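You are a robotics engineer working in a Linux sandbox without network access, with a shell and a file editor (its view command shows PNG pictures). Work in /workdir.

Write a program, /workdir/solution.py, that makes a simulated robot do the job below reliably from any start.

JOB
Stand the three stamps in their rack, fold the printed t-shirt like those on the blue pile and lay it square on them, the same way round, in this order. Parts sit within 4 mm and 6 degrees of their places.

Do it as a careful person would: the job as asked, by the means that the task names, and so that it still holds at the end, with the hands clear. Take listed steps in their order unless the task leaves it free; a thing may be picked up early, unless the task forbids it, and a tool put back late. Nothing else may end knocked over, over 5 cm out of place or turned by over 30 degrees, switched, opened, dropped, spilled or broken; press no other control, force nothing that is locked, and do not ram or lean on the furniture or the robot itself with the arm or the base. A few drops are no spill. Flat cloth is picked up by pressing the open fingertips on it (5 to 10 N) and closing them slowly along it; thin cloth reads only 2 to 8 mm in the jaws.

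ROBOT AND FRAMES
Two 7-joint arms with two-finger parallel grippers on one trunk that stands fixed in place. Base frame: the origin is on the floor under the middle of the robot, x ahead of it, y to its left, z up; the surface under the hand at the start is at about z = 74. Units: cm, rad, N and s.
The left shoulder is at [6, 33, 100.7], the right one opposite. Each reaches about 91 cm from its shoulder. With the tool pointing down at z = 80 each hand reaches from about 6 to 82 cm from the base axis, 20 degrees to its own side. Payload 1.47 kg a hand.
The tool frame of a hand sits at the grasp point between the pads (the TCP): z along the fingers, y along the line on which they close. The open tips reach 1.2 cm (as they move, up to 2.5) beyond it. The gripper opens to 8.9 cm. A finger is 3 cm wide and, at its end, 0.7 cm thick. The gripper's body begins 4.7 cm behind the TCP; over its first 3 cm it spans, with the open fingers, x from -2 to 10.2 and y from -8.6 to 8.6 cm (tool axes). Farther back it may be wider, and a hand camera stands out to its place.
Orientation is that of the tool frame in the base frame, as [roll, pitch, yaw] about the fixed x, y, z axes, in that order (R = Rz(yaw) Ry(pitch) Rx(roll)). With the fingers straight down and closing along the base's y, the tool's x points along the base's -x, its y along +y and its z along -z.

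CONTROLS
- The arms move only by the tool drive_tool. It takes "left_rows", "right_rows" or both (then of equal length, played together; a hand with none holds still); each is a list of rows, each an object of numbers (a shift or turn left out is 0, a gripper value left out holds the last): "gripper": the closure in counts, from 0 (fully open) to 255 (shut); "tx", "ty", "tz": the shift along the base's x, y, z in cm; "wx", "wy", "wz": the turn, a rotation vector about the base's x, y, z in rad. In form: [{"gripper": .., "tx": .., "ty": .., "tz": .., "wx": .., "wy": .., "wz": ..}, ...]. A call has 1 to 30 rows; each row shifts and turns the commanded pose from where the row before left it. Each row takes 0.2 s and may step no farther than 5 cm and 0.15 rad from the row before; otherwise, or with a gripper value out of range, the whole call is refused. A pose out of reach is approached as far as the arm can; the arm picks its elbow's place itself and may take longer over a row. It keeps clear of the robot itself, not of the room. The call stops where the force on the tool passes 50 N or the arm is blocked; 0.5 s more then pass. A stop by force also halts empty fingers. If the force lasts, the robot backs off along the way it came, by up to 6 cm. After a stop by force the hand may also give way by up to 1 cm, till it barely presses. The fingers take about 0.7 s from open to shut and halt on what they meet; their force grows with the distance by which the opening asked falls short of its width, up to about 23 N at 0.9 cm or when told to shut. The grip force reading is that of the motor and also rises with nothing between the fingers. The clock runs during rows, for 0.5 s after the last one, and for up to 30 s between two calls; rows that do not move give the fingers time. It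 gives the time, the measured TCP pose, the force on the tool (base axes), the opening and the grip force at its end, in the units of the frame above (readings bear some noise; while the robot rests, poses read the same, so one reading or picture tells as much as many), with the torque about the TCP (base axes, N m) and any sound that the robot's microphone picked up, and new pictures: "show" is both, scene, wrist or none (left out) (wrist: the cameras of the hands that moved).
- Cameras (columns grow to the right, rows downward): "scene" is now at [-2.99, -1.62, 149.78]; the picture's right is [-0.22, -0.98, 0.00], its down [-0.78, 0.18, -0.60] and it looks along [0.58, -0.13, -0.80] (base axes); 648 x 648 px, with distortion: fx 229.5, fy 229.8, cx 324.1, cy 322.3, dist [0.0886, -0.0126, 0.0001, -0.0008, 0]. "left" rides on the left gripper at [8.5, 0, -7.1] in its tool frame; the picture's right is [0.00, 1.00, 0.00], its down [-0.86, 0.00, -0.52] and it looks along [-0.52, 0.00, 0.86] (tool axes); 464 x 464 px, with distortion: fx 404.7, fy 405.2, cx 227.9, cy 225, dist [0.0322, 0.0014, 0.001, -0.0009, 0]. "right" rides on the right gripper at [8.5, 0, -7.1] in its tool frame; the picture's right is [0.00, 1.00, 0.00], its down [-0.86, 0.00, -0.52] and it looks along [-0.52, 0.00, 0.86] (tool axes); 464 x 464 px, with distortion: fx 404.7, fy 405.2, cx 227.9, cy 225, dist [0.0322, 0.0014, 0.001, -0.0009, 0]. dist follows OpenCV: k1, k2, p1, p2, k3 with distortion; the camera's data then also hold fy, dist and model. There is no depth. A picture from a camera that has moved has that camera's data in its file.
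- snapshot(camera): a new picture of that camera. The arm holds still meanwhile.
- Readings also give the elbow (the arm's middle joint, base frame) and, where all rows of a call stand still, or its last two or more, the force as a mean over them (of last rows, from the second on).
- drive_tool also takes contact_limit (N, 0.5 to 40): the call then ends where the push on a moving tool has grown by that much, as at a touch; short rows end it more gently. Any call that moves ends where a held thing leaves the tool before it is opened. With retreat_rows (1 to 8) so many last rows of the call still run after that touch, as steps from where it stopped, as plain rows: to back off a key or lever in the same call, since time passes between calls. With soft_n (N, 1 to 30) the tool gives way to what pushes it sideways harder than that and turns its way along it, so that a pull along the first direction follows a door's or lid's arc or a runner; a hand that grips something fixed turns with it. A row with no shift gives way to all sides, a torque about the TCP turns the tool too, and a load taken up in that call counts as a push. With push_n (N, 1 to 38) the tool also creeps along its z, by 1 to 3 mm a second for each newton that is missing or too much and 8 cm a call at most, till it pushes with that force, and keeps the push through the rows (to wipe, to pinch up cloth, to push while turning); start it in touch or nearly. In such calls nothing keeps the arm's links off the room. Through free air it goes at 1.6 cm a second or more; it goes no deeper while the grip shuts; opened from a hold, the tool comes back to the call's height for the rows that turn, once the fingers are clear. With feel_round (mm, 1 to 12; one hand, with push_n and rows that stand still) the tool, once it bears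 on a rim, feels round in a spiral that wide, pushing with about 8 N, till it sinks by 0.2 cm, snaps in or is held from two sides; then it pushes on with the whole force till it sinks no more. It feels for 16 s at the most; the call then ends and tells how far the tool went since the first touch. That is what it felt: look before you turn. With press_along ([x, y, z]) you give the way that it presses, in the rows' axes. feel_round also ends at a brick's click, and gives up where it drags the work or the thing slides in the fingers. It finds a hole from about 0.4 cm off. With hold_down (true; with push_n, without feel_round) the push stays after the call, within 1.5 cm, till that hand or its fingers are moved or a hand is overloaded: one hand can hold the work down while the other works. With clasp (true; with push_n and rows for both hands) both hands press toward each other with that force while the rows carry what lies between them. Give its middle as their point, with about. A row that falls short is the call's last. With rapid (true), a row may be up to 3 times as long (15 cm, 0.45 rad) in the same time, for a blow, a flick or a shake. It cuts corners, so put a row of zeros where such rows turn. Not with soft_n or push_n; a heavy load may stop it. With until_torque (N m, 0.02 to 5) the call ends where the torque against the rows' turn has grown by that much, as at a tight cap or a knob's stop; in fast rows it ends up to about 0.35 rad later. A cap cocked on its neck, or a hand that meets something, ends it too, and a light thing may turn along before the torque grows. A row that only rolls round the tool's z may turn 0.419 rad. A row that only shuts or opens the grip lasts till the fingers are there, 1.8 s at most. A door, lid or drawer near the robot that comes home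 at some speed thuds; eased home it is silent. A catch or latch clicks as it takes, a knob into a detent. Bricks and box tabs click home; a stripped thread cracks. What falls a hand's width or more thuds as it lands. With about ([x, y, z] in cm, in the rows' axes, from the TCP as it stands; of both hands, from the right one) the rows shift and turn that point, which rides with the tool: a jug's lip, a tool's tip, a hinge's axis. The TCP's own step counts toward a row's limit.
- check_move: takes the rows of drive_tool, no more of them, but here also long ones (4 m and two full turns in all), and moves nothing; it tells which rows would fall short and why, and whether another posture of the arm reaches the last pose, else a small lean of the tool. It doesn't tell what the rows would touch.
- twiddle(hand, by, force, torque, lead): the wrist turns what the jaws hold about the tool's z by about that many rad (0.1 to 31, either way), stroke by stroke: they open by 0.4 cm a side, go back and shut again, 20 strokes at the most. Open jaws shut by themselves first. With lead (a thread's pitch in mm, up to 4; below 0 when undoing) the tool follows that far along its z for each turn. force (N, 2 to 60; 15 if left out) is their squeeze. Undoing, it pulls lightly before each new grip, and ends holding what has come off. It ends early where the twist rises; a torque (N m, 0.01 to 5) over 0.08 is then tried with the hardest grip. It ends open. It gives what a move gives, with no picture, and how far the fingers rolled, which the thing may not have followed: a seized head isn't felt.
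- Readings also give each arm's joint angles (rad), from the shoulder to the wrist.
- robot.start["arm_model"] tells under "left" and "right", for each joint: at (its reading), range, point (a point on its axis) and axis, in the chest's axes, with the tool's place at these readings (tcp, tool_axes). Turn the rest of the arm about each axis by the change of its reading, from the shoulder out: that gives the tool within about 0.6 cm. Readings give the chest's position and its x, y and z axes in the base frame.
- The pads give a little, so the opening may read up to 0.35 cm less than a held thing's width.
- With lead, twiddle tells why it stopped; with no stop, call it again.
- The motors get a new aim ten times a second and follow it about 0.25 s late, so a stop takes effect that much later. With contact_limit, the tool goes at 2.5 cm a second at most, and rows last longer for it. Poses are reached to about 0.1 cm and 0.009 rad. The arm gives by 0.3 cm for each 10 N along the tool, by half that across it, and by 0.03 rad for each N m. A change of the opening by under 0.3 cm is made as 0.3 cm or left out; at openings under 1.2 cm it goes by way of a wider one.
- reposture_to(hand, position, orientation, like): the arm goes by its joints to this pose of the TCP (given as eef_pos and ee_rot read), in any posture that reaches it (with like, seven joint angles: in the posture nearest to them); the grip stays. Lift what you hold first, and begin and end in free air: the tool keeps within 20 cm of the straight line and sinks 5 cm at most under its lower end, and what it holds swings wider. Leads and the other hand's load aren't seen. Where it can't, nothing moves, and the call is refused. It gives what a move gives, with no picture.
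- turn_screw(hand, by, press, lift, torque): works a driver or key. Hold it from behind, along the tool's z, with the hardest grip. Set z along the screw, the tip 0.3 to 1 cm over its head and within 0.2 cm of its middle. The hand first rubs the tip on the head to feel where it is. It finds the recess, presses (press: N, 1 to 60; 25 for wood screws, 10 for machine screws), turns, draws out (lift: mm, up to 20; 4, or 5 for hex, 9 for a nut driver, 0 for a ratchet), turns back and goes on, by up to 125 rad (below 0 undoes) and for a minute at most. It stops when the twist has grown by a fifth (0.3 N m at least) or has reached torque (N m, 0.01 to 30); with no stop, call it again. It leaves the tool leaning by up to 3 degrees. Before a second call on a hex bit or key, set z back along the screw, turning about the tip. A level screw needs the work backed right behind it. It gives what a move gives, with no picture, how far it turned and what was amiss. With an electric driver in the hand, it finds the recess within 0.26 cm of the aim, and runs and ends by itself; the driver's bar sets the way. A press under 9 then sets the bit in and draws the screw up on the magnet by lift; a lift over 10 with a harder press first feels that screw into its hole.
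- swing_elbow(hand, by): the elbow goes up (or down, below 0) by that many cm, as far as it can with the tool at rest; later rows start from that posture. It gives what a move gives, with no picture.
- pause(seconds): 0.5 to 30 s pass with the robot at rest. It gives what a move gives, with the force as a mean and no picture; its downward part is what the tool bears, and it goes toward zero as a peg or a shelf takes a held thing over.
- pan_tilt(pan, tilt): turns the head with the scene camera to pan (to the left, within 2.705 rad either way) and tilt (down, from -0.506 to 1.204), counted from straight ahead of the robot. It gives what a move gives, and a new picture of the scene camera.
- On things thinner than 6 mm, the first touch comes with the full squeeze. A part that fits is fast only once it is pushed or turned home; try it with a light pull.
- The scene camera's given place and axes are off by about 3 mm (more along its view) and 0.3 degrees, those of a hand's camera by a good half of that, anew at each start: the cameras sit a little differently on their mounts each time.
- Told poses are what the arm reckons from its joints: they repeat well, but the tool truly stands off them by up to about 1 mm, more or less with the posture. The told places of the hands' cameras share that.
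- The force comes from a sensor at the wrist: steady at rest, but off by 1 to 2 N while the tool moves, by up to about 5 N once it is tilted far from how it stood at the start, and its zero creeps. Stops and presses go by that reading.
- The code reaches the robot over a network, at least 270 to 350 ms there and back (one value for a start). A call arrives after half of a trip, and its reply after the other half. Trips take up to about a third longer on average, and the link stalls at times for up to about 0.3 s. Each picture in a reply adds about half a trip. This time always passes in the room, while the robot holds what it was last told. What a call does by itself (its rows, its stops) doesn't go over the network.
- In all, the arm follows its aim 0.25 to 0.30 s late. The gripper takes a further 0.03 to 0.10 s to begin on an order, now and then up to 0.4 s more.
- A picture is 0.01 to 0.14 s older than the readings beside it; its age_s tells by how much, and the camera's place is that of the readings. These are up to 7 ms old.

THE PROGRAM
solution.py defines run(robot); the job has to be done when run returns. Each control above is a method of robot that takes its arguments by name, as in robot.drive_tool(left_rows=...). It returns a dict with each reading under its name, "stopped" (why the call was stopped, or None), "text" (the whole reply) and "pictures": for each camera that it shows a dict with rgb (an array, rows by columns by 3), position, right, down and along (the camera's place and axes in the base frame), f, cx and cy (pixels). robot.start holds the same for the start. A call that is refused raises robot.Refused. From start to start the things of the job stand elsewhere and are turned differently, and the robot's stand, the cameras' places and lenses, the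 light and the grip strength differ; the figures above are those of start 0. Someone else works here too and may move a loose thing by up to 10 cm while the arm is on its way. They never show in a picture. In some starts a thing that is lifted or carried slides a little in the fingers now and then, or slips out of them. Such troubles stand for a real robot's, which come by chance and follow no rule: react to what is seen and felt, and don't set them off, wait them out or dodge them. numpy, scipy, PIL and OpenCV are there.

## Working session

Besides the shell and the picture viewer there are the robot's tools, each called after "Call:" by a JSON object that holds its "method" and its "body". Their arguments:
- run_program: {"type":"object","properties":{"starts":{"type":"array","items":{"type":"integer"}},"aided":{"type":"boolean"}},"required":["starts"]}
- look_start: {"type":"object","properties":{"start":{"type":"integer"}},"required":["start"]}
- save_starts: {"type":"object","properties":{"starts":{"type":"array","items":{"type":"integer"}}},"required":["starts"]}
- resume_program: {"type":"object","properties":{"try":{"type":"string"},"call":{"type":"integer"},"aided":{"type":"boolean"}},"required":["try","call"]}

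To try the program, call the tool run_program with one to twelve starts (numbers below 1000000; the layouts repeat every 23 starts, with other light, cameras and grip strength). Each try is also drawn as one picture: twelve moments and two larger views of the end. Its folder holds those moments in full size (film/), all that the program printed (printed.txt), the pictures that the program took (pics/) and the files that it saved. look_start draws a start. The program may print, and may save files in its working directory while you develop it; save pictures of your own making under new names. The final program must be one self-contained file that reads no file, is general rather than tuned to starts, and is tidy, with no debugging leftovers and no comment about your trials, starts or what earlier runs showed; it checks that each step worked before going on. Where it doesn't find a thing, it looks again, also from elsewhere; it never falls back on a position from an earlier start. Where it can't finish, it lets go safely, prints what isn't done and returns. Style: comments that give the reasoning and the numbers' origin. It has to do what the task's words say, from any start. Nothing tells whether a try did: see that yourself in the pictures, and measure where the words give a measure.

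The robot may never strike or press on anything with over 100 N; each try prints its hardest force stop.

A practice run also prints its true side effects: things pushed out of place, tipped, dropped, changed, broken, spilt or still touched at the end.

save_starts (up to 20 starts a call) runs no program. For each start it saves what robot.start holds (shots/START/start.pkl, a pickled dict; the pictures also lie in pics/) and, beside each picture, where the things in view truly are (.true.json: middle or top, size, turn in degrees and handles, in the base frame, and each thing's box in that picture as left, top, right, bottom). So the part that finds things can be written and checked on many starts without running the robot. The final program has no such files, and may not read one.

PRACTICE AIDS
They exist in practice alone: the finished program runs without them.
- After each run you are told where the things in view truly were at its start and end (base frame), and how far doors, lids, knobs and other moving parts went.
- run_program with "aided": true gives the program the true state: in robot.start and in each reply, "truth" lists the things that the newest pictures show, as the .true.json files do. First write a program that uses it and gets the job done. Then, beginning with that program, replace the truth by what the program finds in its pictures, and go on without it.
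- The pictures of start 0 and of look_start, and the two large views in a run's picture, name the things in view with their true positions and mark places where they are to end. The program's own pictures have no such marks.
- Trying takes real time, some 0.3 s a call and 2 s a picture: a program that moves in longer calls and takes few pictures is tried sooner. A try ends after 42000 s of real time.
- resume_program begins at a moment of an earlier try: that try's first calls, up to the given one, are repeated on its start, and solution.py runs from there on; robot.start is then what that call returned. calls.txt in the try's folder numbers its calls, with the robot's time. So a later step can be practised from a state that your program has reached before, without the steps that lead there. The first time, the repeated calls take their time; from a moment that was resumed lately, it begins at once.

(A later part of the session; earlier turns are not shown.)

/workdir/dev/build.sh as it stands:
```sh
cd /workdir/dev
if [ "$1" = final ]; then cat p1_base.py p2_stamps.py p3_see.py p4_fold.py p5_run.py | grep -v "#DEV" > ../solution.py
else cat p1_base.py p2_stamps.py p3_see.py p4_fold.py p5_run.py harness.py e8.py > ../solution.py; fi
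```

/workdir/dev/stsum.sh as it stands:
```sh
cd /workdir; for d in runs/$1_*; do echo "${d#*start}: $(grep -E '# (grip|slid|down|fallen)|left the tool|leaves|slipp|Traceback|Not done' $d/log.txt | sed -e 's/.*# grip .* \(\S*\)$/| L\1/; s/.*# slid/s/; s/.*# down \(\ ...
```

Call:
{"method": "run_program", "body": {"starts": [162,168,1037,1089,1021,146,152,128,139,154,149,1086], "aided": true}}

```text
start 162: the program ran to its end; ended at 127 s after 49 calls; force stops 0; side effects: none; picture: runs/069_start162/film.png
truly, at the start (base frame, cm): stamp rack middle [43.0, 39.3, 75.0], turned 146.0 degrees; carved stamp middle [45.3, 7.9, 76.3], turned -146.0 degrees; carved stamp middle [48.5, 17.3, 76.3], turned -104.0 degrees; carved stamp middle [62.3, 16.2, 76.3], turned -65.0 degrees; printed t-shirt middle [55.1, -15.0, 74.2], its own corners (two of the hem, then the upper outer ends) [[32.0, 1.7, 74.2], [32.0, -31.6, 74.2], [66.6, -40.2, 74.3], [66.6, 10.2, 74.3]], the middle of its top edge [75.4, -15.0, 74.2], 100% lying open
truly, at the end (base frame, cm): stamp rack middle [42.6, 39.3, 75.0], turned 146.0 degrees; carved stamp middle [39.3, 34.2, 77.3], turned -34.0 degrees; carved stamp middle [42.7, 39.4, 77.3], turned -34.0 degrees; carved stamp middle [46.2, 44.4, 77.3], turned -35.0 degrees; printed t-shirt middle [55.1, -15.0, 74.2], its own corners (two of the hem, then the upper outer ends) [[32.0, 1.7, 74.2], [32.0, -31.6, 74.2], [66.6, -40.2, 74.3], [66.6, 10.2, 74.3]], the middle of its top edge [75.4, -15.0, 74.2], 100% lying open; folded blue t-shirt middle [52.0, -52.9, 77.1], turned -94.0 degrees; folded blue t-shirt middle [53.0, -54.1, 75.0], turned -96.0 degrees

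start 168: the program ran to its end; ended at 128 s after 49 calls; force stops 0; side effects: none; picture: runs/069_start168/film.png
truly, at the start (base frame, cm): stamp rack middle [54.9, 11.7, 75.0], turned -85.0 degrees; carved stamp middle [38.0, 11.6, 76.3], turned -103.0 degrees; carved stamp middle [40.2, -4.3, 76.3], turned 2.0 degrees; carved stamp middle [51.1, -10.3, 76.3], turned -4.0 degrees; printed t-shirt middle [60.1, -30.0, 74.2], its own corners (two of the hem, then the upper outer ends) [[37.0, -13.3, 74.2], [37.0, -46.6, 74.2], [71.6, -55.2, 74.3], [71.6, -4.8, 74.3]], the middle of its top edge [80.4, -30.0, 74.2], 100% lying open; folded blue t-shirt middle [54.0, -66.6, 77.1], turned -101.0 degrees
truly, at the end (base frame, cm): stamp rack middle [54.7, 12.2, 75.0], turned -85.0 degrees; carved stamp middle [60.9, 12.6, 77.3], turned -86.0 degrees; carved stamp middle [54.8, 12.2, 77.3], turned 95.0 degrees; carved stamp middle [48.6, 11.7, 77.3], turned 95.0 degrees; printed t-shirt middle [60.1, -30.0, 74.2], its own corners (two of the hem, then the upper outer ends) [[37.0, -13.3, 74.2], [37.0, -46.6, 74.2], [71.6, -55.2, 74.3], [71.6, -4.8, 74.3]], the middle of its top edge [80.4, -30.0, 74.2], 100% lying open

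start 1037: the program ran to its end; ended at 159 s after 60 calls; force stops 0; side effects: none; picture: runs/069_start1037/film.png
truly, at the start (base frame, cm): stamp rack middle [73.5, 23.8, 75.0], turned -161.0 degrees; carved stamp middle [58.0, 36.3, 76.3], turned -142.0 degrees; carved stamp middle [43.6, 17.3, 76.3], turned -40.0 degrees; carved stamp middle [63.2, 20.9, 76.3], turned 4.0 degrees; printed t-shirt middle [65.1, -15.0, 74.2], its own corners (two of the hem, then the upper outer ends) [[42.0, 1.7, 74.2], [42.0, -31.6, 74.2], [76.6, -40.2, 74.3], [76.6, 10.2, 74.3]], the middle of its top edge [85.4, -15.0, 74.2], 100% lying open
truly, at the end (base frame, cm): stamp rack middle [73.1, 24.0, 75.0], turned -161.0 degrees; carved stamp middle [71.1, 29.8, 77.3], turned -161.0 degrees; carved stamp middle [75.2, 18.1, 77.3], turned 20.0 degrees; carved stamp middle [73.2, 23.9, 77.3], turned 19.0 degrees; printed t-shirt middle [65.1, -15.0, 74.2], its own corners (two of the hem, then the upper outer ends) [[42.0, 1.7, 74.2], [42.0, -31.6, 74.2], [76.6, -40.2, 74.3], [76.6, 10.2, 74.3]], the middle of its top edge [85.4, -15.0, 74.2], 100% lying open; folded blue t-shirt middle [56.2, -48.6, 77.1], turned -95.0 degrees

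start 1089: the program ran to its end; ended at 125 s after 49 calls; force stops 0; side effects: none; picture: runs/069_start1089/film.png
truly, at the start (base frame, cm): stamp rack middle [45.6, 27.4, 75.0], turned -86.0 degrees; carved stamp middle [43.1, 6.3, 76.3], turned 58.0 degrees; carved stamp middle [40.4, 15.7, 76.3], turned -69.0 degrees; carved stamp middle [60.0, 15.8, 76.3], turned 151.0 degrees; printed t-shirt middle [55.1, -20.0, 74.2], its own corners (two of the hem, then the upper outer ends) [[32.0, -3.3, 74.2], [32.0, -36.6, 74.2], [66.6, -45.2, 74.3], [66.6, 5.2, 74.3]], the middle of its top edge [75.4, -20.0, 74.2], 100% lying open
truly, at the end (base frame, cm): stamp rack middle [45.1, 27.6, 75.0], turned -86.0 degrees; carved stamp middle [45.2, 27.7, 77.3], turned 94.0 degrees; carved stamp middle [39.0, 27.2, 77.3], turned -86.0 degrees; carved stamp middle [51.3, 28.0, 77.3], turned 93.0 degrees; printed t-shirt middle [55.1, -20.0, 74.2], its own corners (two of the hem, then the upper outer ends) [[32.0, -3.3, 74.2], [32.0, -36.6, 74.2], [66.6, -45.2, 74.3], [66.6, 5.2, 74.3]], the middle of its top edge [75.4, -20.0, 74.2], 100% lying open; folded blue t-shirt middle [46.9, -54.8, 77.1], turned -91.0 degrees; folded blue t-shirt middle [47.9, -55.7, 75.0], turned -93.0 degrees

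start 1021: the program ran to its end; ended at 122 s after 49 calls; force stops 0; side effects: none; picture: runs/069_start1021/film.png
truly, at the start (base frame, cm): stamp rack middle [62.5, 24.0, 75.0], turned 95.0 degrees; carved stamp middle [47.7, 0.7, 76.3], turned -170.0 degrees; carved stamp middle [70.3, 9.9, 76.3], turned -106.0 degrees; carved stamp middle [46.3, 25.6, 76.3], turned -16.0 degrees; printed t-shirt middle [65.1, -20.0, 74.2], its own corners (two of the hem, then the upper outer ends) [[42.0, -3.3, 74.2], [42.0, -36.6, 74.2], [76.6, -45.2, 74.3], [76.6, 5.2, 74.3]], the middle of its top edge [85.4, -20.0, 74.2], 100% lying open; folded blue t-shirt middle [54.4, -56.4, 77.1], turned -77.0 degrees; folded blue t-shirt middle [55.7, -56.3, 75.0], turned -80.0 degrees
truly, at the end (base frame, cm): stamp rack middle [62.2, 24.6, 75.0], turned 94.0 degrees; carved stamp middle [56.0, 24.1, 77.3], turned -85.0 degrees; carved stamp middle [68.4, 24.9, 77.3], turned -87.0 degrees; carved stamp middle [62.3, 24.5, 77.3], turned -86.0 degrees; printed t-shirt middle [65.1, -20.0, 74.2], its own corners (two of the hem, then the upper outer ends) [[42.0, -3.3, 74.2], [42.0, -36.6, 74.2], [76.6, -45.2, 74.3], [76.6, 5.2, 74.3]], the middle of its top edge [85.4, -20.0, 74.2], 100% lying open; folded blue t-shirt middle [54.4, -56.4, 77.1], turned -77.0 degrees

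start 146: the program ran to its end; ended at 150 s after 60 calls; force stops 0; side effects: none; picture: runs/069_start146/film.png
truly, at the start (base frame, cm): stamp rack middle [45.6, 27.4, 75.0], turned -86.0 degrees; carved stamp middle [43.1, 6.3, 76.3], turned 58.0 degrees; carved stamp middle [40.4, 15.7, 76.3], turned -69.0 degrees; carved stamp middle [60.0, 15.8, 76.3], turned 151.0 degrees; printed t-shirt middle [55.1, -20.0, 74.2], its own corners (two of the hem, then the upper outer ends) [[32.0, -3.3, 74.2], [32.0, -36.6, 74.2], [66.6, -45.2, 74.3], [66.6, 5.2, 74.3]], the middle of its top edge [75.4, -20.0, 74.2], 100% lying open
truly, at the end (base frame, cm): stamp rack middle [45.3, 27.7, 75.0], turned -85.0 degrees; carved stamp middle [45.4, 27.7, 77.3], turned 95.0 degrees; carved stamp middle [39.2, 27.0, 77.3], turned -85.0 degrees; carved stamp middle [51.5, 28.2, 77.3], turned 94.0 degrees; printed t-shirt middle [55.1, -20.0, 74.2], its own corners (two of the hem, then the upper outer ends) [[32.0, -3.3, 74.2], [32.0, -36.6, 74.2], [66.6, -45.2, 74.3], [66.6, 5.2, 74.3]], the middle of its top edge [75.4, -20.0, 74.2], 100% lying open; folded blue t-shirt middle [46.9, -54.8, 77.1], turned -91.0 degrees; folded blue t-shirt middle [47.9, -55.7, 75.0], turned -93.0 degrees

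start 152: the program ran to its end; ended at 127 s after 49 calls; force stops 0; side effects: none; picture: runs/069_start152/film.png
truly, at the start (base frame, cm): stamp rack middle [62.9, 20.0, 75.0], turned 112.0 degrees; carved stamp middle [47.5, 8.0, 76.3], turned -3.0 degrees; carved stamp middle [64.9, -4.1, 76.3], turned 113.0 degrees; carved stamp middle [54.3, -3.6, 76.3], turned 10.0 degrees; printed t-shirt middle [70.1, -30.0, 74.2], its own corners (two of the hem, then the upper outer ends) [[47.0, -13.3, 74.2], [47.0, -46.6, 74.2], [81.6, -55.2, 74.3], [81.6, -4.8, 74.3]], the middle of its top edge [90.4, -30.0, 74.2], 100% lying open; folded blue t-shirt middle [59.5, -67.7, 77.1], turned -85.0 degrees; folded blue t-shirt middle [60.9, -68.1, 75.0], turned -87.0 degrees
truly, at the end (base frame, cm): stamp rack middle [62.5, 20.3, 75.0], turned 111.0 degrees; carved stamp middle [62.6, 20.2, 77.3], turned -68.0 degrees; carved stamp middle [68.3, 22.5, 77.3], turned 111.0 degrees; carved stamp middle [56.7, 18.0, 77.3], turned 113.0 degrees; printed t-shirt middle [70.1, -30.0, 74.2], its own corners (two of the hem, then the upper outer ends) [[47.0, -13.3, 74.2], [47.0, -46.6, 74.2], [81.6, -55.2, 74.3], [81.6, -4.8, 74.3]], the middle of its top edge [90.4, -30.0, 74.2], 100% lying open

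start 128: the program ran to its end; ended at 133 s after 49 calls; force stops 0; side effects: none; picture: runs/069_start128/film.png
truly, at the start (base frame, cm): stamp rack middle [67.7, 10.6, 75.0], turned -88.0 degrees; carved stamp middle [59.9, 20.1, 76.3], turned -46.0 degrees; carved stamp middle [45.5, -6.5, 76.3], turned 19.0 degrees; carved stamp middle [58.3, -0.7, 76.3], turned -76.0 degrees; printed t-shirt middle [60.1, -30.0, 74.2], its own corners (two of the hem, then the upper outer ends) [[37.0, -13.3, 74.2], [37.0, -46.6, 74.2], [71.6, -55.2, 74.3], [71.6, -4.8, 74.3]], the middle of its top edge [80.4, -30.0, 74.2], 100% lying open
truly, at the end (base frame, cm): stamp rack middle [67.7, 10.7, 75.0], turned -89.0 degrees; carved stamp middle [73.9, 10.8, 77.3], turned -89.0 degrees; carved stamp middle [61.5, 10.5, 77.3], turned 91.0 degrees; carved stamp middle [67.7, 10.7, 77.3], turned -88.0 degrees; printed t-shirt middle [60.1, -30.0, 74.2], its own corners (two of the hem, then the upper outer ends) [[37.0, -13.3, 74.2], [37.0, -46.6, 74.2], [71.6, -55.2, 74.3], [71.6, -4.8, 74.3]], the middle of its top edge [80.4, -30.0, 74.2], 100% lying open

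start 139: the program ran to its end; ended at 128 s after 49 calls; force stops 0; side effects: none; picture: runs/069_start139/film.png
truly, at the start (base frame, cm): stamp rack middle [43.0, 39.3, 75.0], turned 146.0 degrees; carved stamp middle [45.3, 7.9, 76.3], turned -146.0 degrees; carved stamp middle [48.5, 17.3, 76.3], turned -104.0 degrees; carved stamp middle [62.3, 16.2, 76.3], turned -65.0 degrees; printed t-shirt middle [55.1, -15.0, 74.2], its own corners (two of the hem, then the upper outer ends) [[32.0, 1.7, 74.2], [32.0, -31.6, 74.2], [66.6, -40.2, 74.3], [66.6, 10.2, 74.3]], the middle of its top edge [75.4, -15.0, 74.2], 100% lying open
truly, at the end (base frame, cm): stamp rack middle [42.5, 39.2, 75.0], turned 145.0 degrees; carved stamp middle [39.1, 34.1, 77.3], turned -34.0 degrees; carved stamp middle [42.6, 39.2, 77.3], turned -35.0 degrees; carved stamp middle [46.1, 44.3, 77.3], turned -35.0 degrees; printed t-shirt middle [55.1, -15.0, 74.2], its own corners (two of the hem, then the upper outer ends) [[32.0, 1.7, 74.2], [32.0, -31.6, 74.2], [66.6, -40.2, 74.3], [66.6, 10.2, 74.3]], the middle of its top edge [75.4, -15.0, 74.2], 100% lying open; folded blue t-shirt middle [52.0, -52.9, 77.1], turned -94.0 degrees; folded blue t-shirt middle [53.0, -54.1, 75.0], turned -96.0 degrees

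start 154: the program ran to its end; ended at 131 s after 49 calls; force stops 0; side effects: none; picture: runs/069_start154/film.png
truly, at the start (base frame, cm): stamp rack middle [68.9, 18.3, 75.0], turned 54.0 degrees; carved stamp middle [49.3, 23.2, 76.3], turned 99.0 degrees; carved stamp middle [41.3, 29.0, 76.3], turned 113.0 degrees; carved stamp middle [42.4, 15.2, 76.3], turned -172.0 degrees; printed t-shirt middle [60.1, -20.0, 74.2], its own corners (two of the hem, then the upper outer ends) [[37.0, -3.3, 74.2], [37.0, -36.6, 74.2], [71.6, -45.2, 74.3], [71.6, 5.2, 74.3]], the middle of its top edge [80.4, -20.0, 74.2], 100% lying open
truly, at the end (base frame, cm): stamp rack middle [68.5, 18.3, 75.0], turned 54.0 degrees; carved stamp middle [73.6, 14.6, 77.3], turned 55.0 degrees; carved stamp middle [68.6, 18.2, 77.3], turned 54.0 degrees; carved stamp middle [63.6, 21.9, 77.3], turned -126.0 degrees; printed t-shirt middle [60.1, -20.0, 74.2], its own corners (two of the hem, then the upper outer ends) [[37.0, -3.3, 74.2], [37.0, -36.6, 74.2], [71.6, -45.2, 74.3], [71.6, 5.2, 74.3]], the middle of its top edge [80.4, -20.0, 74.2], 100% lying open; folded blue t-shirt middle [50.1, -60.8, 77.1], turned -74.0 degrees

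start 149: the program ran to its end; ended at 146 s after 51 calls; force stops 0; side effects: none; picture: runs/069_start149/film.png
truly, at the start (base frame, cm): stamp rack middle [74.0, 19.0, 75.0], turned 53.0 degrees; carved stamp middle [49.0, -3.5, 76.3], turned -133.0 degrees; carved stamp middle [57.9, 0.8, 76.3], turned 102.0 degrees; carved stamp middle [68.4, -9.0, 76.3], turned 162.0 degrees; printed t-shirt middle [70.1, -30.0, 74.2], its own corners (two of the hem, then the upper outer ends) [[47.0, -13.3, 74.2], [47.0, -46.6, 74.2], [81.6, -55.2, 74.3], [81.6, -4.8, 74.3]], the middle of its top edge [90.4, -30.0, 74.2], 100% lying open
truly, at the end (base frame, cm): stamp rack middle [73.5, 19.2, 75.0], turned 52.0 degrees; carved stamp middle [78.5, 15.5, 77.3], turned -127.0 degrees; carved stamp middle [73.6, 19.2, 77.3], turned 52.0 degrees; carved stamp middle [68.6, 23.0, 77.3], turned -128.0 degrees; printed t-shirt middle [70.1, -30.0, 74.2], its own corners (two of the hem, then the upper outer ends) [[47.0, -13.3, 74.2], [47.0, -46.6, 74.2], [81.6, -55.2, 74.3], [81.6, -4.8, 74.3]], the middle of its top edge [90.4, -30.0, 74.2], 100% lying open

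start 1086: the program ran to its end; ended at 136 s after 49 calls; force stops 0; side effects: none; picture: runs/069_start1086/film.png
truly, at the start (base frame, cm): stamp rack middle [73.0, 28.8, 75.0], turned 97.0 degrees; carved stamp middle [49.8, 31.0, 76.3], turned -42.0 degrees; carved stamp middle [47.8, 14.5, 76.3], turned -64.0 degrees; carved stamp middle [58.1, 35.7, 76.3], turned -4.0 degrees; printed t-shirt middle [65.1, -10.0, 74.2], its own corners (two of the hem, then the upper outer ends) [[42.0, 6.7, 74.2], [42.0, -26.6, 74.2], [76.6, -35.2, 74.3], [76.6, 15.2, 74.3]], the middle of its top edge [85.4, -10.0, 74.2], 100% lying open; folded blue t-shirt middle [56.0, -43.9, 77.1], turned -99.0 degrees; folded blue t-shirt middle [56.8, -45.4, 75.0], turned -102.0 degrees
truly, at the end (base frame, cm): stamp rack middle [72.3, 29.0, 75.0], turned 97.0 degrees; carved stamp middle [78.5, 29.7, 77.3], turned -83.0 degrees; carved stamp middle [66.2, 28.2, 77.3], turned -83.0 degrees; carved stamp middle [72.4, 29.0, 77.3], turned -83.0 degrees; printed t-shirt middle [65.1, -10.0, 74.2], its own corners (two of the hem, then the upper outer ends) [[42.0, 6.7, 74.2], [42.0, -26.6, 74.2], [76.6, -35.2, 74.3], [76.6, 15.2, 74.3]], the middle of its top edge [85.4, -10.0, 74.2], 100% lying open; folded blue t-shirt middle [56.0, -43.9, 77.1], turned -99.0 degrees
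```

```bash
cd /workdir/dev && sh stsum.sh 069
```

```text
1021: | L0 s 0 s 0 d 0.01 | L0 s 0 s 0 d 0.01 | L0 s 0.6 s 0.6 d 0.03 
1037: | L-12 s 0 s 0 d 0 | L0 s 0 s 0 d -0.02 | L0 | L0 s 0 s 0 d -0 
1086: | L-12 s 0 s 0 d 0.01 | L0 s 0 s 0 d 0.02 | L0 s 0 s 0 d 0.01 
1089: | L0 s 0 s 0 d 0.03 | L0 s 0 s 0 d 0.02 | L0 s 0 s 0 d 0.02 
128: | L-12 s 0 s 0 d -0.04 | L0 s 0 s 0 d 0.02 | L0 s 0 s 0 d 0.01 
139: | L0 s 0 s 0 d 0.02 | L0 s 0 s 0 d -0.01 | L0 s 0 s 0 d -0 
146: | L0 | L0 s 0 s 0 d -0.02 | L0 s 0 s 1.36 d -0.13 | L0 s 0 s 0 d 0.03 
149: | L-22 s 0.04 s 0 d 0.01 | L0 s 0 s 0.4 d -0.03 | L-22 s 0 s 0 d 1.01 s 0 s 0 d 0 
152: | L0 s 0 s 0.6 d 0.02 | L0 s 0.04 s 0 d 0 | L0 s 0 s 0 d 0.04 
154: | L-12 s 0 s 0 d 0.01 | L0 s 0.4 s 0.4 d 0.04 | L0 s 0 s 0 d 0.02 
162: | L0 s 0 s 0 d -0 | L0 s 0 s 0.08 d 0.21 | L0 s 0 s 0 d 0.01 
168: | L0 s 0 s 0 d -0.01 | L0 s 0 s 0 d 0.03 | L0 s 0 s 0 d 0.01 
```

```bash
cd /workdir/dev && sh build.sh final && cp ../solution.py solution_v070.py && cp ../solution.py cur.py && python -m pyflakes ../solution.py; awk 'length>100' ../solution.py | wc -l; grep -c "DEV" ../solution.py; wc -l ../solution.py; diff solution_v066.py solution_v070.py
```

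```text
0
0
1772 ../solution.py
905c905,907
<         for corner in corners[:2]:
---
>         # A slide is allowed for while the fingers still have over half of the handle, which
>         # saves two carries. In the first go the stamp may slide while tilted, and so get askew.
>         for corner, most_slide in zip(corners, (0.8, 0.15)):
910c912
<             if not arrived or not held.is_held() or abs(held.slid_by(picture)) > 0.15:
---
>             if not arrived or not held.is_held() or held.measure_slide(picture) > most_slide:
921,922c923,924
<             height = held.place().z - held.slid_by(arms.picture(self.HAND)) - pocket.z
<             if abs(height) < 0.35:
---
>             held.measure_slide(arms.picture(self.HAND))
>             if abs(held.place().z - pocket.z) < 0.35:
948c950,951
<         table and the arm allow. A leaning hand needs room under its body too."""
---
>         table and the arm allow. A leaning hand needs room under its body too, and a stamp that
>         drops at the next lift should land well away from the table's front and left edges."""
958a962
>                     and self.table.holds(spot + (-10, 10, 0))
977,981c981,988
<         shape = np.zeros(picture.light.shape, np.uint8)
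<         fill_hull(shape, picture.project(stamp.to_base(STAMP_SHAPE[1])))
<         shape = (ndimage.binary_dilation(shape, iterations=5)
<                  & ndimage.binary_erosion(picture.clear, iterations=4))
<         self.pixels = np.argwhere(shape)[:, ::-1].astype(float)
---
>         self.slide = 0.0
>         # Points on the side of the handle that the camera sees, 1 mm out to take in its edges.
>         low, high = STAMP_SHAPE[1][[0, -1]]
>         grid = np.stack(np.meshgrid(*np.linspace(low - 0.1, high + 0.1, 41).T), axis=-1)
>         points = stamp.to_base(grid.reshape(-1, 3))
>         clear = sample(ndimage.minimum_filter(picture.clear, 7), picture.project(points)) > 0.99
>         points = points[clear & ~hidden_by(picture, points, stamp, STAMP_HANDLE, 0.09)]
>         self.handle = (points - picture.origin) @ picture.axes.T  # the camera rides along too
984,992c991,999
<     def level_edges(self, picture, rows):
<         return picture.edge_strength(self.pixels + (0, rows), np.array([[1.0, 0.0]]))
< 
<     def slid_by(self, picture):
<         """How far the stamp has slid down. The camera rides with the hand, so the stamp's edges
<         stay put unless it does; a centimetre moves the handle's up by about 25 rows."""
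<         shift = max(range(-60, 2), key=lambda rows:
<                     np.corrcoef(self.edges, self.level_edges(picture, rows))[0, 1])
<         return -shift / 25
---
>     def level_edges(self, picture, slide):
>         points = picture.origin + self.handle @ picture.axes - (0, 0, slide)
>         return picture.edge_strength(picture.project(points), np.array([[1.0, 0.0]]))
> 
>     def measure_slide(self, picture):
>         """How far the stamp has slid down: to where its handle looks as it did when taken."""
>         self.slide = max(np.arange(0, 2.4, 0.04), key=lambda slide:
>                          np.corrcoef(self.edges, self.level_edges(picture, slide))[0, 1])
>         return self.slide
999c1006,1007
<         return Place(*(pose.pos + pose.rot @ self.offset), bearing(pose.rot[:, 1]) + self.turn)
---
>         return Place(*(pose.pos + pose.rot @ self.offset - (0, 0, self.slide)),
>                      bearing(pose.rot[:, 1]) + self.turn)
python3.13: No module named pyflakes
```

Call:
{"method": "run_program", "body": {"starts": [171,172,173,174,175,176,177,178,179,180,181,182]}}

```text
start 171: the program ran to its end; ended at 442 s after 159 calls; force stops 0; side effects: none; picture: runs/070_start171/film.png
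truly, at the start (base frame, cm): stamp rack middle [59.4, 32.5, 75.0], turned 93.0 degrees; carved stamp middle [55.1, 8.2, 76.3], turned -180.0 degrees; carved stamp middle [63.7, 22.2, 76.3], turned -40.0 degrees; carved stamp middle [44.8, 16.0, 76.3], turned -17.0 degrees; printed t-shirt middle [60.1, -15.0, 74.2], its own corners (two of the hem, then the upper outer ends) [[37.0, 1.7, 74.2], [37.0, -31.6, 74.2], [71.6, -40.2, 74.3], [71.6, 10.2, 74.3]], the middle of its top edge [80.4, -15.0, 74.2], 100% lying open
truly, at the end (base frame, cm): stamp rack middle [58.9, 32.9, 75.0], turned 93.0 degrees; carved stamp middle [52.8, 32.5, 77.3], turned -87.0 degrees; carved stamp middle [65.2, 33.1, 77.3], turned -88.0 degrees; carved stamp middle [59.0, 32.8, 77.3], turned 93.0 degrees; printed t-shirt middle [48.0, -52.8, 79.4], its own corners (two of the hem, then the upper outer ends) [[55.0, -49.2, 79.1], [56.5, -54.9, 79.0], [53.6, -48.9, 79.0], [53.0, -57.7, 79.6]], the middle of its top edge [59.6, -50.9, 78.3], 27% lying open; folded blue t-shirt middle [50.3, -52.8, 77.1], turned -85.0 degrees; folded blue t-shirt middle [51.6, -53.3, 75.0], turned -88.0 degrees
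The three stamps stand in their rack.
The t-shirt lies on the pile, with its edges up to 1.1 cm and its size 0.6 cm beyond the pile's, and its print 1.4 cm off theirs.

start 172: the program ran to its end; ended at 612 s after 218 calls; force stops 0; side effects: none; picture: runs/070_start172/film.png
truly, at the start (base frame, cm): stamp rack middle [74.0, 19.0, 75.0], turned 53.0 degrees; carved stamp middle [49.0, -3.5, 76.3], turned -133.0 degrees; carved stamp middle [57.9, 0.8, 76.3], turned 102.0 degrees; carved stamp middle [68.4, -9.0, 76.3], turned 162.0 degrees; printed t-shirt middle [70.1, -30.0, 74.2], its own corners (two of the hem, then the upper outer ends) [[47.0, -13.3, 74.2], [47.0, -46.6, 74.2], [81.6, -55.2, 74.3], [81.6, -4.8, 74.3]], the middle of its top edge [90.4, -30.0, 74.2], 100% lying open
truly, at the end (base frame, cm): stamp rack middle [73.5, 18.8, 75.0], turned 54.0 degrees; carved stamp middle [78.6, 15.2, 77.3], turned -126.0 degrees; carved stamp middle [68.6, 22.5, 77.3], turned -127.0 degrees; carved stamp middle [73.6, 18.8, 77.3], turned -127.0 degrees; printed t-shirt middle [69.6, -68.1, 79.3], its own corners (two of the hem, then the upper outer ends) [[73.9, -65.3, 79.5], [78.9, -71.8, 78.8], [74.2, -63.4, 79.5], [73.5, -73.4, 79.5]], the middle of its top edge [81.0, -68.1, 78.3], 27% lying open
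The three stamps stand in their rack.
The t-shirt lies on the pile, with its edges up to 1.4 cm and its size 0.9 cm beyond the pile's, and its print 0.4 cm off theirs.

start 173: the program ran to its end; ended at 532 s after 192 calls; force stops 0; side effects: none; picture: runs/070_start173/film.png
truly, at the start (base frame, cm): stamp rack middle [60.7, 19.5, 75.0], turned -86.0 degrees; carved stamp middle [54.4, -5.2, 76.3], turned 171.0 degrees; carved stamp middle [57.5, 3.8, 76.3], turned -52.0 degrees; carved stamp middle [65.1, 4.8, 76.3], turned 38.0 degrees; printed t-shirt middle [70.1, -30.0, 74.2], its own corners (two of the hem, then the upper outer ends) [[47.0, -13.3, 74.2], [47.0, -46.6, 74.2], [81.6, -55.2, 74.3], [81.6, -4.8, 74.3]], the middle of its top edge [90.4, -30.0, 74.2], 100% lying open
truly, at the end (base frame, cm): stamp rack middle [60.1, 19.8, 75.0], turned -86.0 degrees; carved stamp middle [54.0, 19.3, 77.3], turned -85.0 degrees; carved stamp middle [66.4, 20.2, 77.3], turned -86.0 degrees; carved stamp middle [60.2, 19.7, 77.3], turned 94.0 degrees; printed t-shirt middle [67.0, -68.0, 79.4], its own corners (two of the hem, then the upper outer ends) [[70.8, -65.4, 79.5], [75.0, -71.8, 79.1], [71.7, -64.2, 79.2], [71.5, -72.7, 79.5]], the middle of its top edge [79.0, -67.5, 78.3], 28% lying open
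The three stamps stand in their rack.
The t-shirt lies on the pile, with its edges up to 1.6 cm and its size 1.6 cm beyond the pile's, and its print 0.5 cm off theirs.

start 174: the program ran to its end; ended at 476 s after 164 calls; force stops 0; side effects: none; picture: runs/070_start174/film.png
truly, at the start (base frame, cm): stamp rack middle [67.7, 10.6, 75.0], turned -88.0 degrees; carved stamp middle [59.9, 20.1, 76.3], turned -46.0 degrees; carved stamp middle [45.5, -6.5, 76.3], turned 19.0 degrees; carved stamp middle [58.3, -0.7, 76.3], turned -76.0 degrees; printed t-shirt middle [60.1, -30.0, 74.2], its own corners (two of the hem, then the upper outer ends) [[37.0, -13.3, 74.2], [37.0, -46.6, 74.2], [71.6, -55.2, 74.3], [71.6, -4.8, 74.3]], the middle of its top edge [80.4, -30.0, 74.2], 100% lying open
truly, at the end (base frame, cm): stamp rack middle [67.4, 10.9, 75.0], turned -89.0 degrees; carved stamp middle [73.7, 10.9, 77.3], turned -90.0 degrees; carved stamp middle [61.2, 10.8, 77.3], turned 92.0 degrees; carved stamp middle [67.5, 10.9, 77.3], turned -89.0 degrees; printed t-shirt middle [51.6, -72.1, 79.3], its own corners (two of the hem, then the upper outer ends) [[57.5, -66.2, 79.1], [62.1, -73.2, 78.9], [55.3, -67.6, 78.9], [56.6, -75.3, 79.6]], the middle of its top edge [62.6, -67.6, 78.3], 29% lying open
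The three stamps stand in their rack.
The t-shirt lies on the pile, with its edges up to 1.6 cm and its size 1.2 cm beyond the pile's, and its print 0.6 cm off theirs.

start 175: the program ran to its end; ended at 497 s after 189 calls; force stops 0; side effects: none; picture: runs/070_start175/film.png
truly, at the start (base frame, cm): stamp rack middle [62.9, 20.0, 75.0], turned 112.0 degrees; carved stamp middle [47.5, 8.0, 76.3], turned -3.0 degrees; carved stamp middle [64.9, -4.1, 76.3], turned 113.0 degrees; carved stamp middle [54.3, -3.6, 76.3], turned 10.0 degrees; printed t-shirt middle [70.1, -30.0, 74.2], its own corners (two of the hem, then the upper outer ends) [[47.0, -13.3, 74.2], [47.0, -46.6, 74.2], [81.6, -55.2, 74.3], [81.6, -4.8, 74.3]], the middle of its top edge [90.4, -30.0, 74.2], 100% lying open
truly, at the end (base frame, cm): stamp rack middle [62.5, 20.1, 75.0], turned 111.0 degrees; carved stamp middle [62.6, 20.1, 77.3], turned -69.0 degrees; carved stamp middle [68.4, 22.3, 77.3], turned 111.0 degrees; carved stamp middle [56.8, 17.9, 77.3], turned 112.0 degrees; printed t-shirt middle [59.1, -67.7, 79.3], its own corners (two of the hem, then the upper outer ends) [[66.1, -62.9, 79.3], [67.3, -73.0, 78.5], [64.7, -65.1, 78.9], [65.2, -71.0, 80.0]], the middle of its top edge [71.2, -66.8, 78.2], 29% lying open
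The three stamps stand in their rack.
The t-shirt lies on the pile, with its edges up to 0.9 cm and its size 0.8 cm beyond the pile's, and its print 0.5 cm off theirs.

start 176: the program ran to its end; ended at 476 s after 170 calls; force stops 0; side effects: none; picture: runs/070_start176/film.png
truly, at the start (base frame, cm): stamp rack middle [61.3, 36.8, 75.0], turned -164.0 degrees; carved stamp middle [40.1, 34.1, 76.3], turned -171.0 degrees; carved stamp middle [52.4, 12.5, 76.3], turned -74.0 degrees; carved stamp middle [33.6, 12.1, 76.3], turned -55.0 degrees; printed t-shirt middle [55.1, -10.0, 74.2], its own corners (two of the hem, then the upper outer ends) [[32.0, 6.7, 74.2], [32.0, -26.6, 74.2], [66.6, -35.2, 74.3], [66.6, 15.2, 74.3]], the middle of its top edge [75.4, -10.0, 74.2], 100% lying open
truly, at the end (base frame, cm): stamp rack middle [60.7, 37.1, 75.0], turned -164.0 degrees; carved stamp middle [59.1, 43.1, 77.3], turned -164.0 degrees; carved stamp middle [62.5, 31.1, 77.3], turned 17.0 degrees; carved stamp middle [60.7, 37.1, 77.3], turned 16.0 degrees; printed t-shirt middle [43.0, -49.5, 79.3], its own corners (two of the hem, then the upper outer ends) [[48.5, -43.1, 79.0], [52.7, -49.3, 78.9], [47.2, -43.3, 79.9], [47.7, -54.2, 79.5]], the middle of its top edge [53.9, -45.6, 78.3], 28% lying open; folded blue t-shirt middle [44.6, -49.4, 77.1], turned -74.0 degrees; folded blue t-shirt middle [45.9, -49.3, 75.0], turned -77.0 degrees
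The three stamps stand in their rack.
The t-shirt lies on the pile, with its edges up to 0.8 cm and its size 1.0 cm beyond the pile's, and its print 1.1 cm off theirs.

start 177: the program ran to its end; ended at 452 s after 164 calls; force stops 0; side effects: none; picture: runs/070_start177/film.png
truly, at the start (base frame, cm): stamp rack middle [68.9, 18.3, 75.0], turned 54.0 degrees; carved stamp middle [49.3, 23.2, 76.3], turned 99.0 degrees; carved stamp middle [41.3, 29.0, 76.3], turned 113.0 degrees; carved stamp middle [42.4, 15.2, 76.3], turned -172.0 degrees; printed t-shirt middle [60.1, -20.0, 74.2], its own corners (two of the hem, then the upper outer ends) [[37.0, -3.3, 74.2], [37.0, -36.6, 74.2], [71.6, -45.2, 74.3], [71.6, 5.2, 74.3]], the middle of its top edge [80.4, -20.0, 74.2], 100% lying open
truly, at the end (base frame, cm): stamp rack middle [68.5, 18.2, 75.0], turned 54.0 degrees; carved stamp middle [68.6, 18.1, 77.3], turned 53.0 degrees; carved stamp middle [73.6, 14.5, 77.3], turned 54.0 degrees; carved stamp middle [63.6, 21.8, 77.3], turned -127.0 degrees; printed t-shirt middle [48.0, -61.7, 79.3], its own corners (two of the hem, then the upper outer ends) [[55.2, -56.9, 79.6], [56.9, -62.0, 79.1], [52.1, -57.8, 79.2], [52.5, -65.7, 79.5]], the middle of its top edge [59.0, -58.3, 78.3], 28% lying open; folded blue t-shirt middle [50.1, -60.8, 77.1], turned -74.0 degrees
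The three stamps stand in their rack.
The t-shirt lies on the pile, with its edges up to 0.8 cm and its size -0.0 cm beyond the pile's, and its print 1.6 cm off theirs.

start 178: the program ran to its end; ended at 480 s after 174 calls; force stops 0; side effects: none; picture: runs/070_start178/film.png
truly, at the start (base frame, cm): stamp rack middle [64.4, 28.6, 75.0], turned -5.0 degrees; carved stamp middle [55.9, 32.5, 76.3], turned -2.0 degrees; carved stamp middle [42.4, 20.5, 76.3], turned 58.0 degrees; carved stamp middle [54.0, 17.4, 76.3], turned 122.0 degrees; printed t-shirt middle [65.1, -10.0, 74.2], its own corners (two of the hem, then the upper outer ends) [[42.0, 6.7, 74.2], [42.0, -26.6, 74.2], [76.6, -35.2, 74.3], [76.6, 15.2, 74.3]], the middle of its top edge [85.4, -10.0, 74.2], 100% lying open
truly, at the end (base frame, cm): stamp rack middle [63.7, 28.5, 75.0], turned -6.0 degrees; carved stamp middle [64.4, 34.7, 77.3], turned -6.0 degrees; carved stamp middle [63.8, 28.6, 77.3], turned -6.0 degrees; carved stamp middle [63.2, 22.3, 77.3], turned 175.0 degrees; printed t-shirt middle [55.1, -46.6, 79.3], its own corners (two of the hem, then the upper outer ends) [[60.1, -41.8, 78.8], [63.7, -48.9, 79.0], [60.9, -42.1, 79.7], [60.0, -50.9, 79.5]], the middle of its top edge [66.3, -43.1, 78.3], 29% lying open; folded blue t-shirt middle [56.4, -46.7, 77.1], turned -79.0 degrees
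The three stamps stand in their rack.
The t-shirt lies on the pile, with its edges up to 0.7 cm and its size 0.8 cm beyond the pile's, and its print 1.0 cm off theirs.

start 179: the program ran to its end; ended at 500 s after 179 calls; force stops 0; side effects: none; picture: runs/070_start179/film.png
truly, at the start (base frame, cm): stamp rack middle [69.3, 17.2, 75.0], turned -102.0 degrees; carved stamp middle [47.3, 26.8, 76.3], turned 33.0 degrees; carved stamp middle [50.7, -2.2, 76.3], turned -55.0 degrees; carved stamp middle [41.4, 2.5, 76.3], turned -160.0 degrees; printed t-shirt middle [60.1, -25.0, 74.2], its own corners (two of the hem, then the upper outer ends) [[37.0, -8.3, 74.2], [37.0, -41.6, 74.2], [71.6, -50.2, 74.3], [71.6, 0.2, 74.3]], the middle of its top edge [80.4, -25.0, 74.2], 100% lying open
truly, at the end (base frame, cm): stamp rack middle [68.8, 17.8, 75.0], turned -102.0 degrees; carved stamp middle [68.9, 17.7, 77.3], turned 78.0 degrees; carved stamp middle [74.9, 16.4, 77.3], turned -102.0 degrees; carved stamp middle [62.8, 19.1, 77.3], turned -102.0 degrees; printed t-shirt middle [56.3, -65.5, 79.2], its own corners (two of the hem, then the upper outer ends) [[66.3, -64.0, 79.1], [63.6, -71.8, 79.1], [62.2, -66.5, 78.7], [59.0, -71.5, 79.5]], the middle of its top edge [67.0, -68.6, 78.3], 28% lying open
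The three stamps stand in their rack.
The t-shirt lies on the pile, with its edges up to 1.4 cm and its size 0.7 cm beyond the pile's, and its print 1.2 cm off theirs.

start 180: the program ran to its end; ended at 516 s after 184 calls; force stops 0; side effects: none; picture: runs/070_start180/film.png
truly, at the start (base frame, cm): stamp rack middle [60.5, 28.7, 75.0], turned 131.0 degrees; carved stamp middle [49.3, 2.3, 76.3], turned 140.0 degrees; carved stamp middle [71.6, 10.0, 76.3], turned -158.0 degrees; carved stamp middle [67.9, -2.6, 76.3], turned 103.0 degrees; printed t-shirt middle [70.1, -25.0, 74.2], its own corners (two of the hem, then the upper outer ends) [[47.0, -8.3, 74.2], [47.0, -41.6, 74.2], [81.6, -50.2, 74.3], [81.6, 0.2, 74.3]], the middle of its top edge [90.4, -25.0, 74.2], 100% lying open
truly, at the end (base frame, cm): stamp rack middle [60.1, 28.6, 75.0], turned 131.0 degrees; carved stamp middle [60.1, 28.6, 77.3], turned 132.0 degrees; carved stamp middle [55.4, 24.5, 77.3], turned 131.0 degrees; carved stamp middle [64.8, 32.6, 77.3], turned 131.0 degrees; printed t-shirt middle [67.7, -65.6, 79.3], its own corners (two of the hem, then the upper outer ends) [[74.8, -64.5, 80.1], [75.4, -70.1, 79.1], [73.3, -65.7, 79.5], [70.1, -71.1, 79.4]], the middle of its top edge [78.4, -68.4, 78.3], 27% lying open
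The three stamps stand in their rack.
The t-shirt lies on the pile, with its edges up to 0.6 cm and its size 0.2 cm beyond the pile's, and its print 0.1 cm off theirs.

start 181: the program ran to its end; ended at 496 s after 179 calls; force stops 0; side effects: none; picture: runs/070_start181/film.png
truly, at the start (base frame, cm): stamp rack middle [65.5, 32.0, 75.0], turned 27.0 degrees; carved stamp middle [38.5, 33.8, 76.3], turned 22.0 degrees; carved stamp middle [53.2, 17.2, 76.3], turned -131.0 degrees; carved stamp middle [42.7, 10.9, 76.3], turned -99.0 degrees; printed t-shirt middle [60.1, -10.0, 74.2], its own corners (two of the hem, then the upper outer ends) [[37.0, 6.7, 74.2], [37.0, -26.6, 74.2], [71.6, -35.2, 74.3], [71.6, 15.2, 74.3]], the middle of its top edge [80.4, -10.0, 74.2], 100% lying open
truly, at the end (base frame, cm): stamp rack middle [64.9, 32.2, 75.0], turned 27.0 degrees; carved stamp middle [65.0, 32.2, 77.3], turned 27.0 degrees; carved stamp middle [62.2, 37.8, 77.3], turned -153.0 degrees; carved stamp middle [67.8, 26.7, 77.3], turned -153.0 degrees; printed t-shirt middle [61.7, -47.6, 79.2], its own corners (two of the hem, then the upper outer ends) [[68.7, -45.7, 78.7], [68.4, -53.5, 79.0], [69.2, -46.7, 78.8], [65.2, -52.1, 79.3]], the middle of its top edge [73.9, -48.4, 78.3], 30% lying open
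The three stamps stand in their rack.
The t-shirt lies on the pile, with its edges up to 1.7 cm and its size 1.4 cm beyond the pile's, and its print 0.8 cm off theirs.

start 182: the program ran to its end; ended at 471 s after 169 calls; force stops 0; side effects: none; picture: runs/070_start182/film.png
truly, at the start (base frame, cm): stamp rack middle [59.5, 24.6, 75.0], turned -109.0 degrees; carved stamp middle [37.7, 18.2, 76.3], turned 138.0 degrees; carved stamp middle [66.5, 11.3, 76.3], turned -49.0 degrees; carved stamp middle [39.8, 5.5, 76.3], turned 179.0 degrees; printed t-shirt middle [60.1, -20.0, 74.2], its own corners (two of the hem, then the upper outer ends) [[37.0, -3.3, 74.2], [37.0, -36.6, 74.2], [71.6, -45.2, 74.3], [71.6, 5.2, 74.3]], the middle of its top edge [80.4, -20.0, 74.2], 100% lying open
truly, at the end (base frame, cm): stamp rack middle [59.4, 24.2, 75.0], turned -109.0 degrees; carved stamp middle [59.4, 24.3, 77.3], turned 71.0 degrees; carved stamp middle [65.3, 22.3, 77.3], turned -108.0 degrees; carved stamp middle [53.6, 26.2, 77.3], turned -109.0 degrees; printed t-shirt middle [49.8, -56.6, 79.3], its own corners (two of the hem, then the upper outer ends) [[53.6, -52.5, 79.1], [58.3, -59.4, 78.9], [55.0, -52.6, 78.9], [53.7, -60.7, 79.4]], the middle of its top edge [61.6, -56.0, 78.4], 28% lying open; folded blue t-shirt middle [51.4, -56.4, 77.1], turned -84.0 degrees
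The three stamps stand in their rack.
The t-shirt lies on the pile, with its edges up to 0.5 cm and its size 0.4 cm beyond the pile's, and its print 1.1 cm off theirs.
```

```bash
cd /workdir/dev && cmp ../solution.py solution_v070.py && echo same && python rid.py 070; for d in ../runs/070_*; do echo ${d#*start} $(ls $d/pics/*_left.png | wc -l); done | tr '\n' ';'
```

```text
same
171  | w12.0 ahead 1.1 1.1 print [-1.4 -0.1] back -0.4  | w12.4 ahead 1.1 1.1 print [-1.4 -0.2] back -0.4
172  | w11.3 ahead -0.2 0.1 print [-0.2  1. ] back 0.6  | w12.4 ahead -0.2 0.2 print [-0.2  0.7] back 0.6
173  | w11.8 ahead 0.2 0.9 print [-0.5  1.2] back 0.9  | w12.4 ahead 0.2 0.6 print [-0.3  0.7] back 0.9
174  | w11.8 ahead 0.2 0.3 print [-0.5  0. ] back 0.7  | w12.5 ahead 0.2 0.3 print [-0.5 -0.4] back 0.8
175  | w11.3 ahead -0.3 -0.3 print [-0.   0.6] back 0.6  | w12.4 ahead -0.5 -0.5 print [ 0.3 -0.1] back 0.9
176  | w12.1 ahead 0.5 0.8 print [-1.1 -0.1] back 0.3  | w12.5 ahead 0.6 0.9 print [-1.  -0.1] back 0.2
177  | w11.6 ahead 0.7 0.7 print [-1.5  0.3] back -0.8  | w12.5 ahead 0.8 0.8 print [-1.6 -0.1] back -1.1
178  | w11.9 ahead 0.4 0.6 print [-0.9  0.8] back 0.1  | w12.5 ahead 0.4 0.6 print [-0.8  0.7] back 0.1
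179  | w11.8 ahead 0.1 0.2 print [-1.1 -0.3] back 0.2  | w12.7 ahead 0.2 0.3 print [-1.1 -0.6] back 0.2
180  | w11.5 ahead -0.8 -0.8 print [0.1 0.4] back 0.6  | w12.3 ahead -0.8 -0.8 print [-0.   0.2] back 0.6
181  | w11.3 ahead 0.2 0.3 print [-0.2  1.3] back 1.0  | w12.5 ahead 0.2 0.4 print [-0.2  0.9] back 1.1
182  | w11.4 ahead 0.6 0.6 print [-1.2  0.2] back -0.3  | w12.3 ahead 0.5 0.5 print [-1.  -0.2] back -0.1
171 23;172 32;173 23;174 23;175 23;176 27;177 23;178 23;179 30;180 23;181 23;182 23;
```

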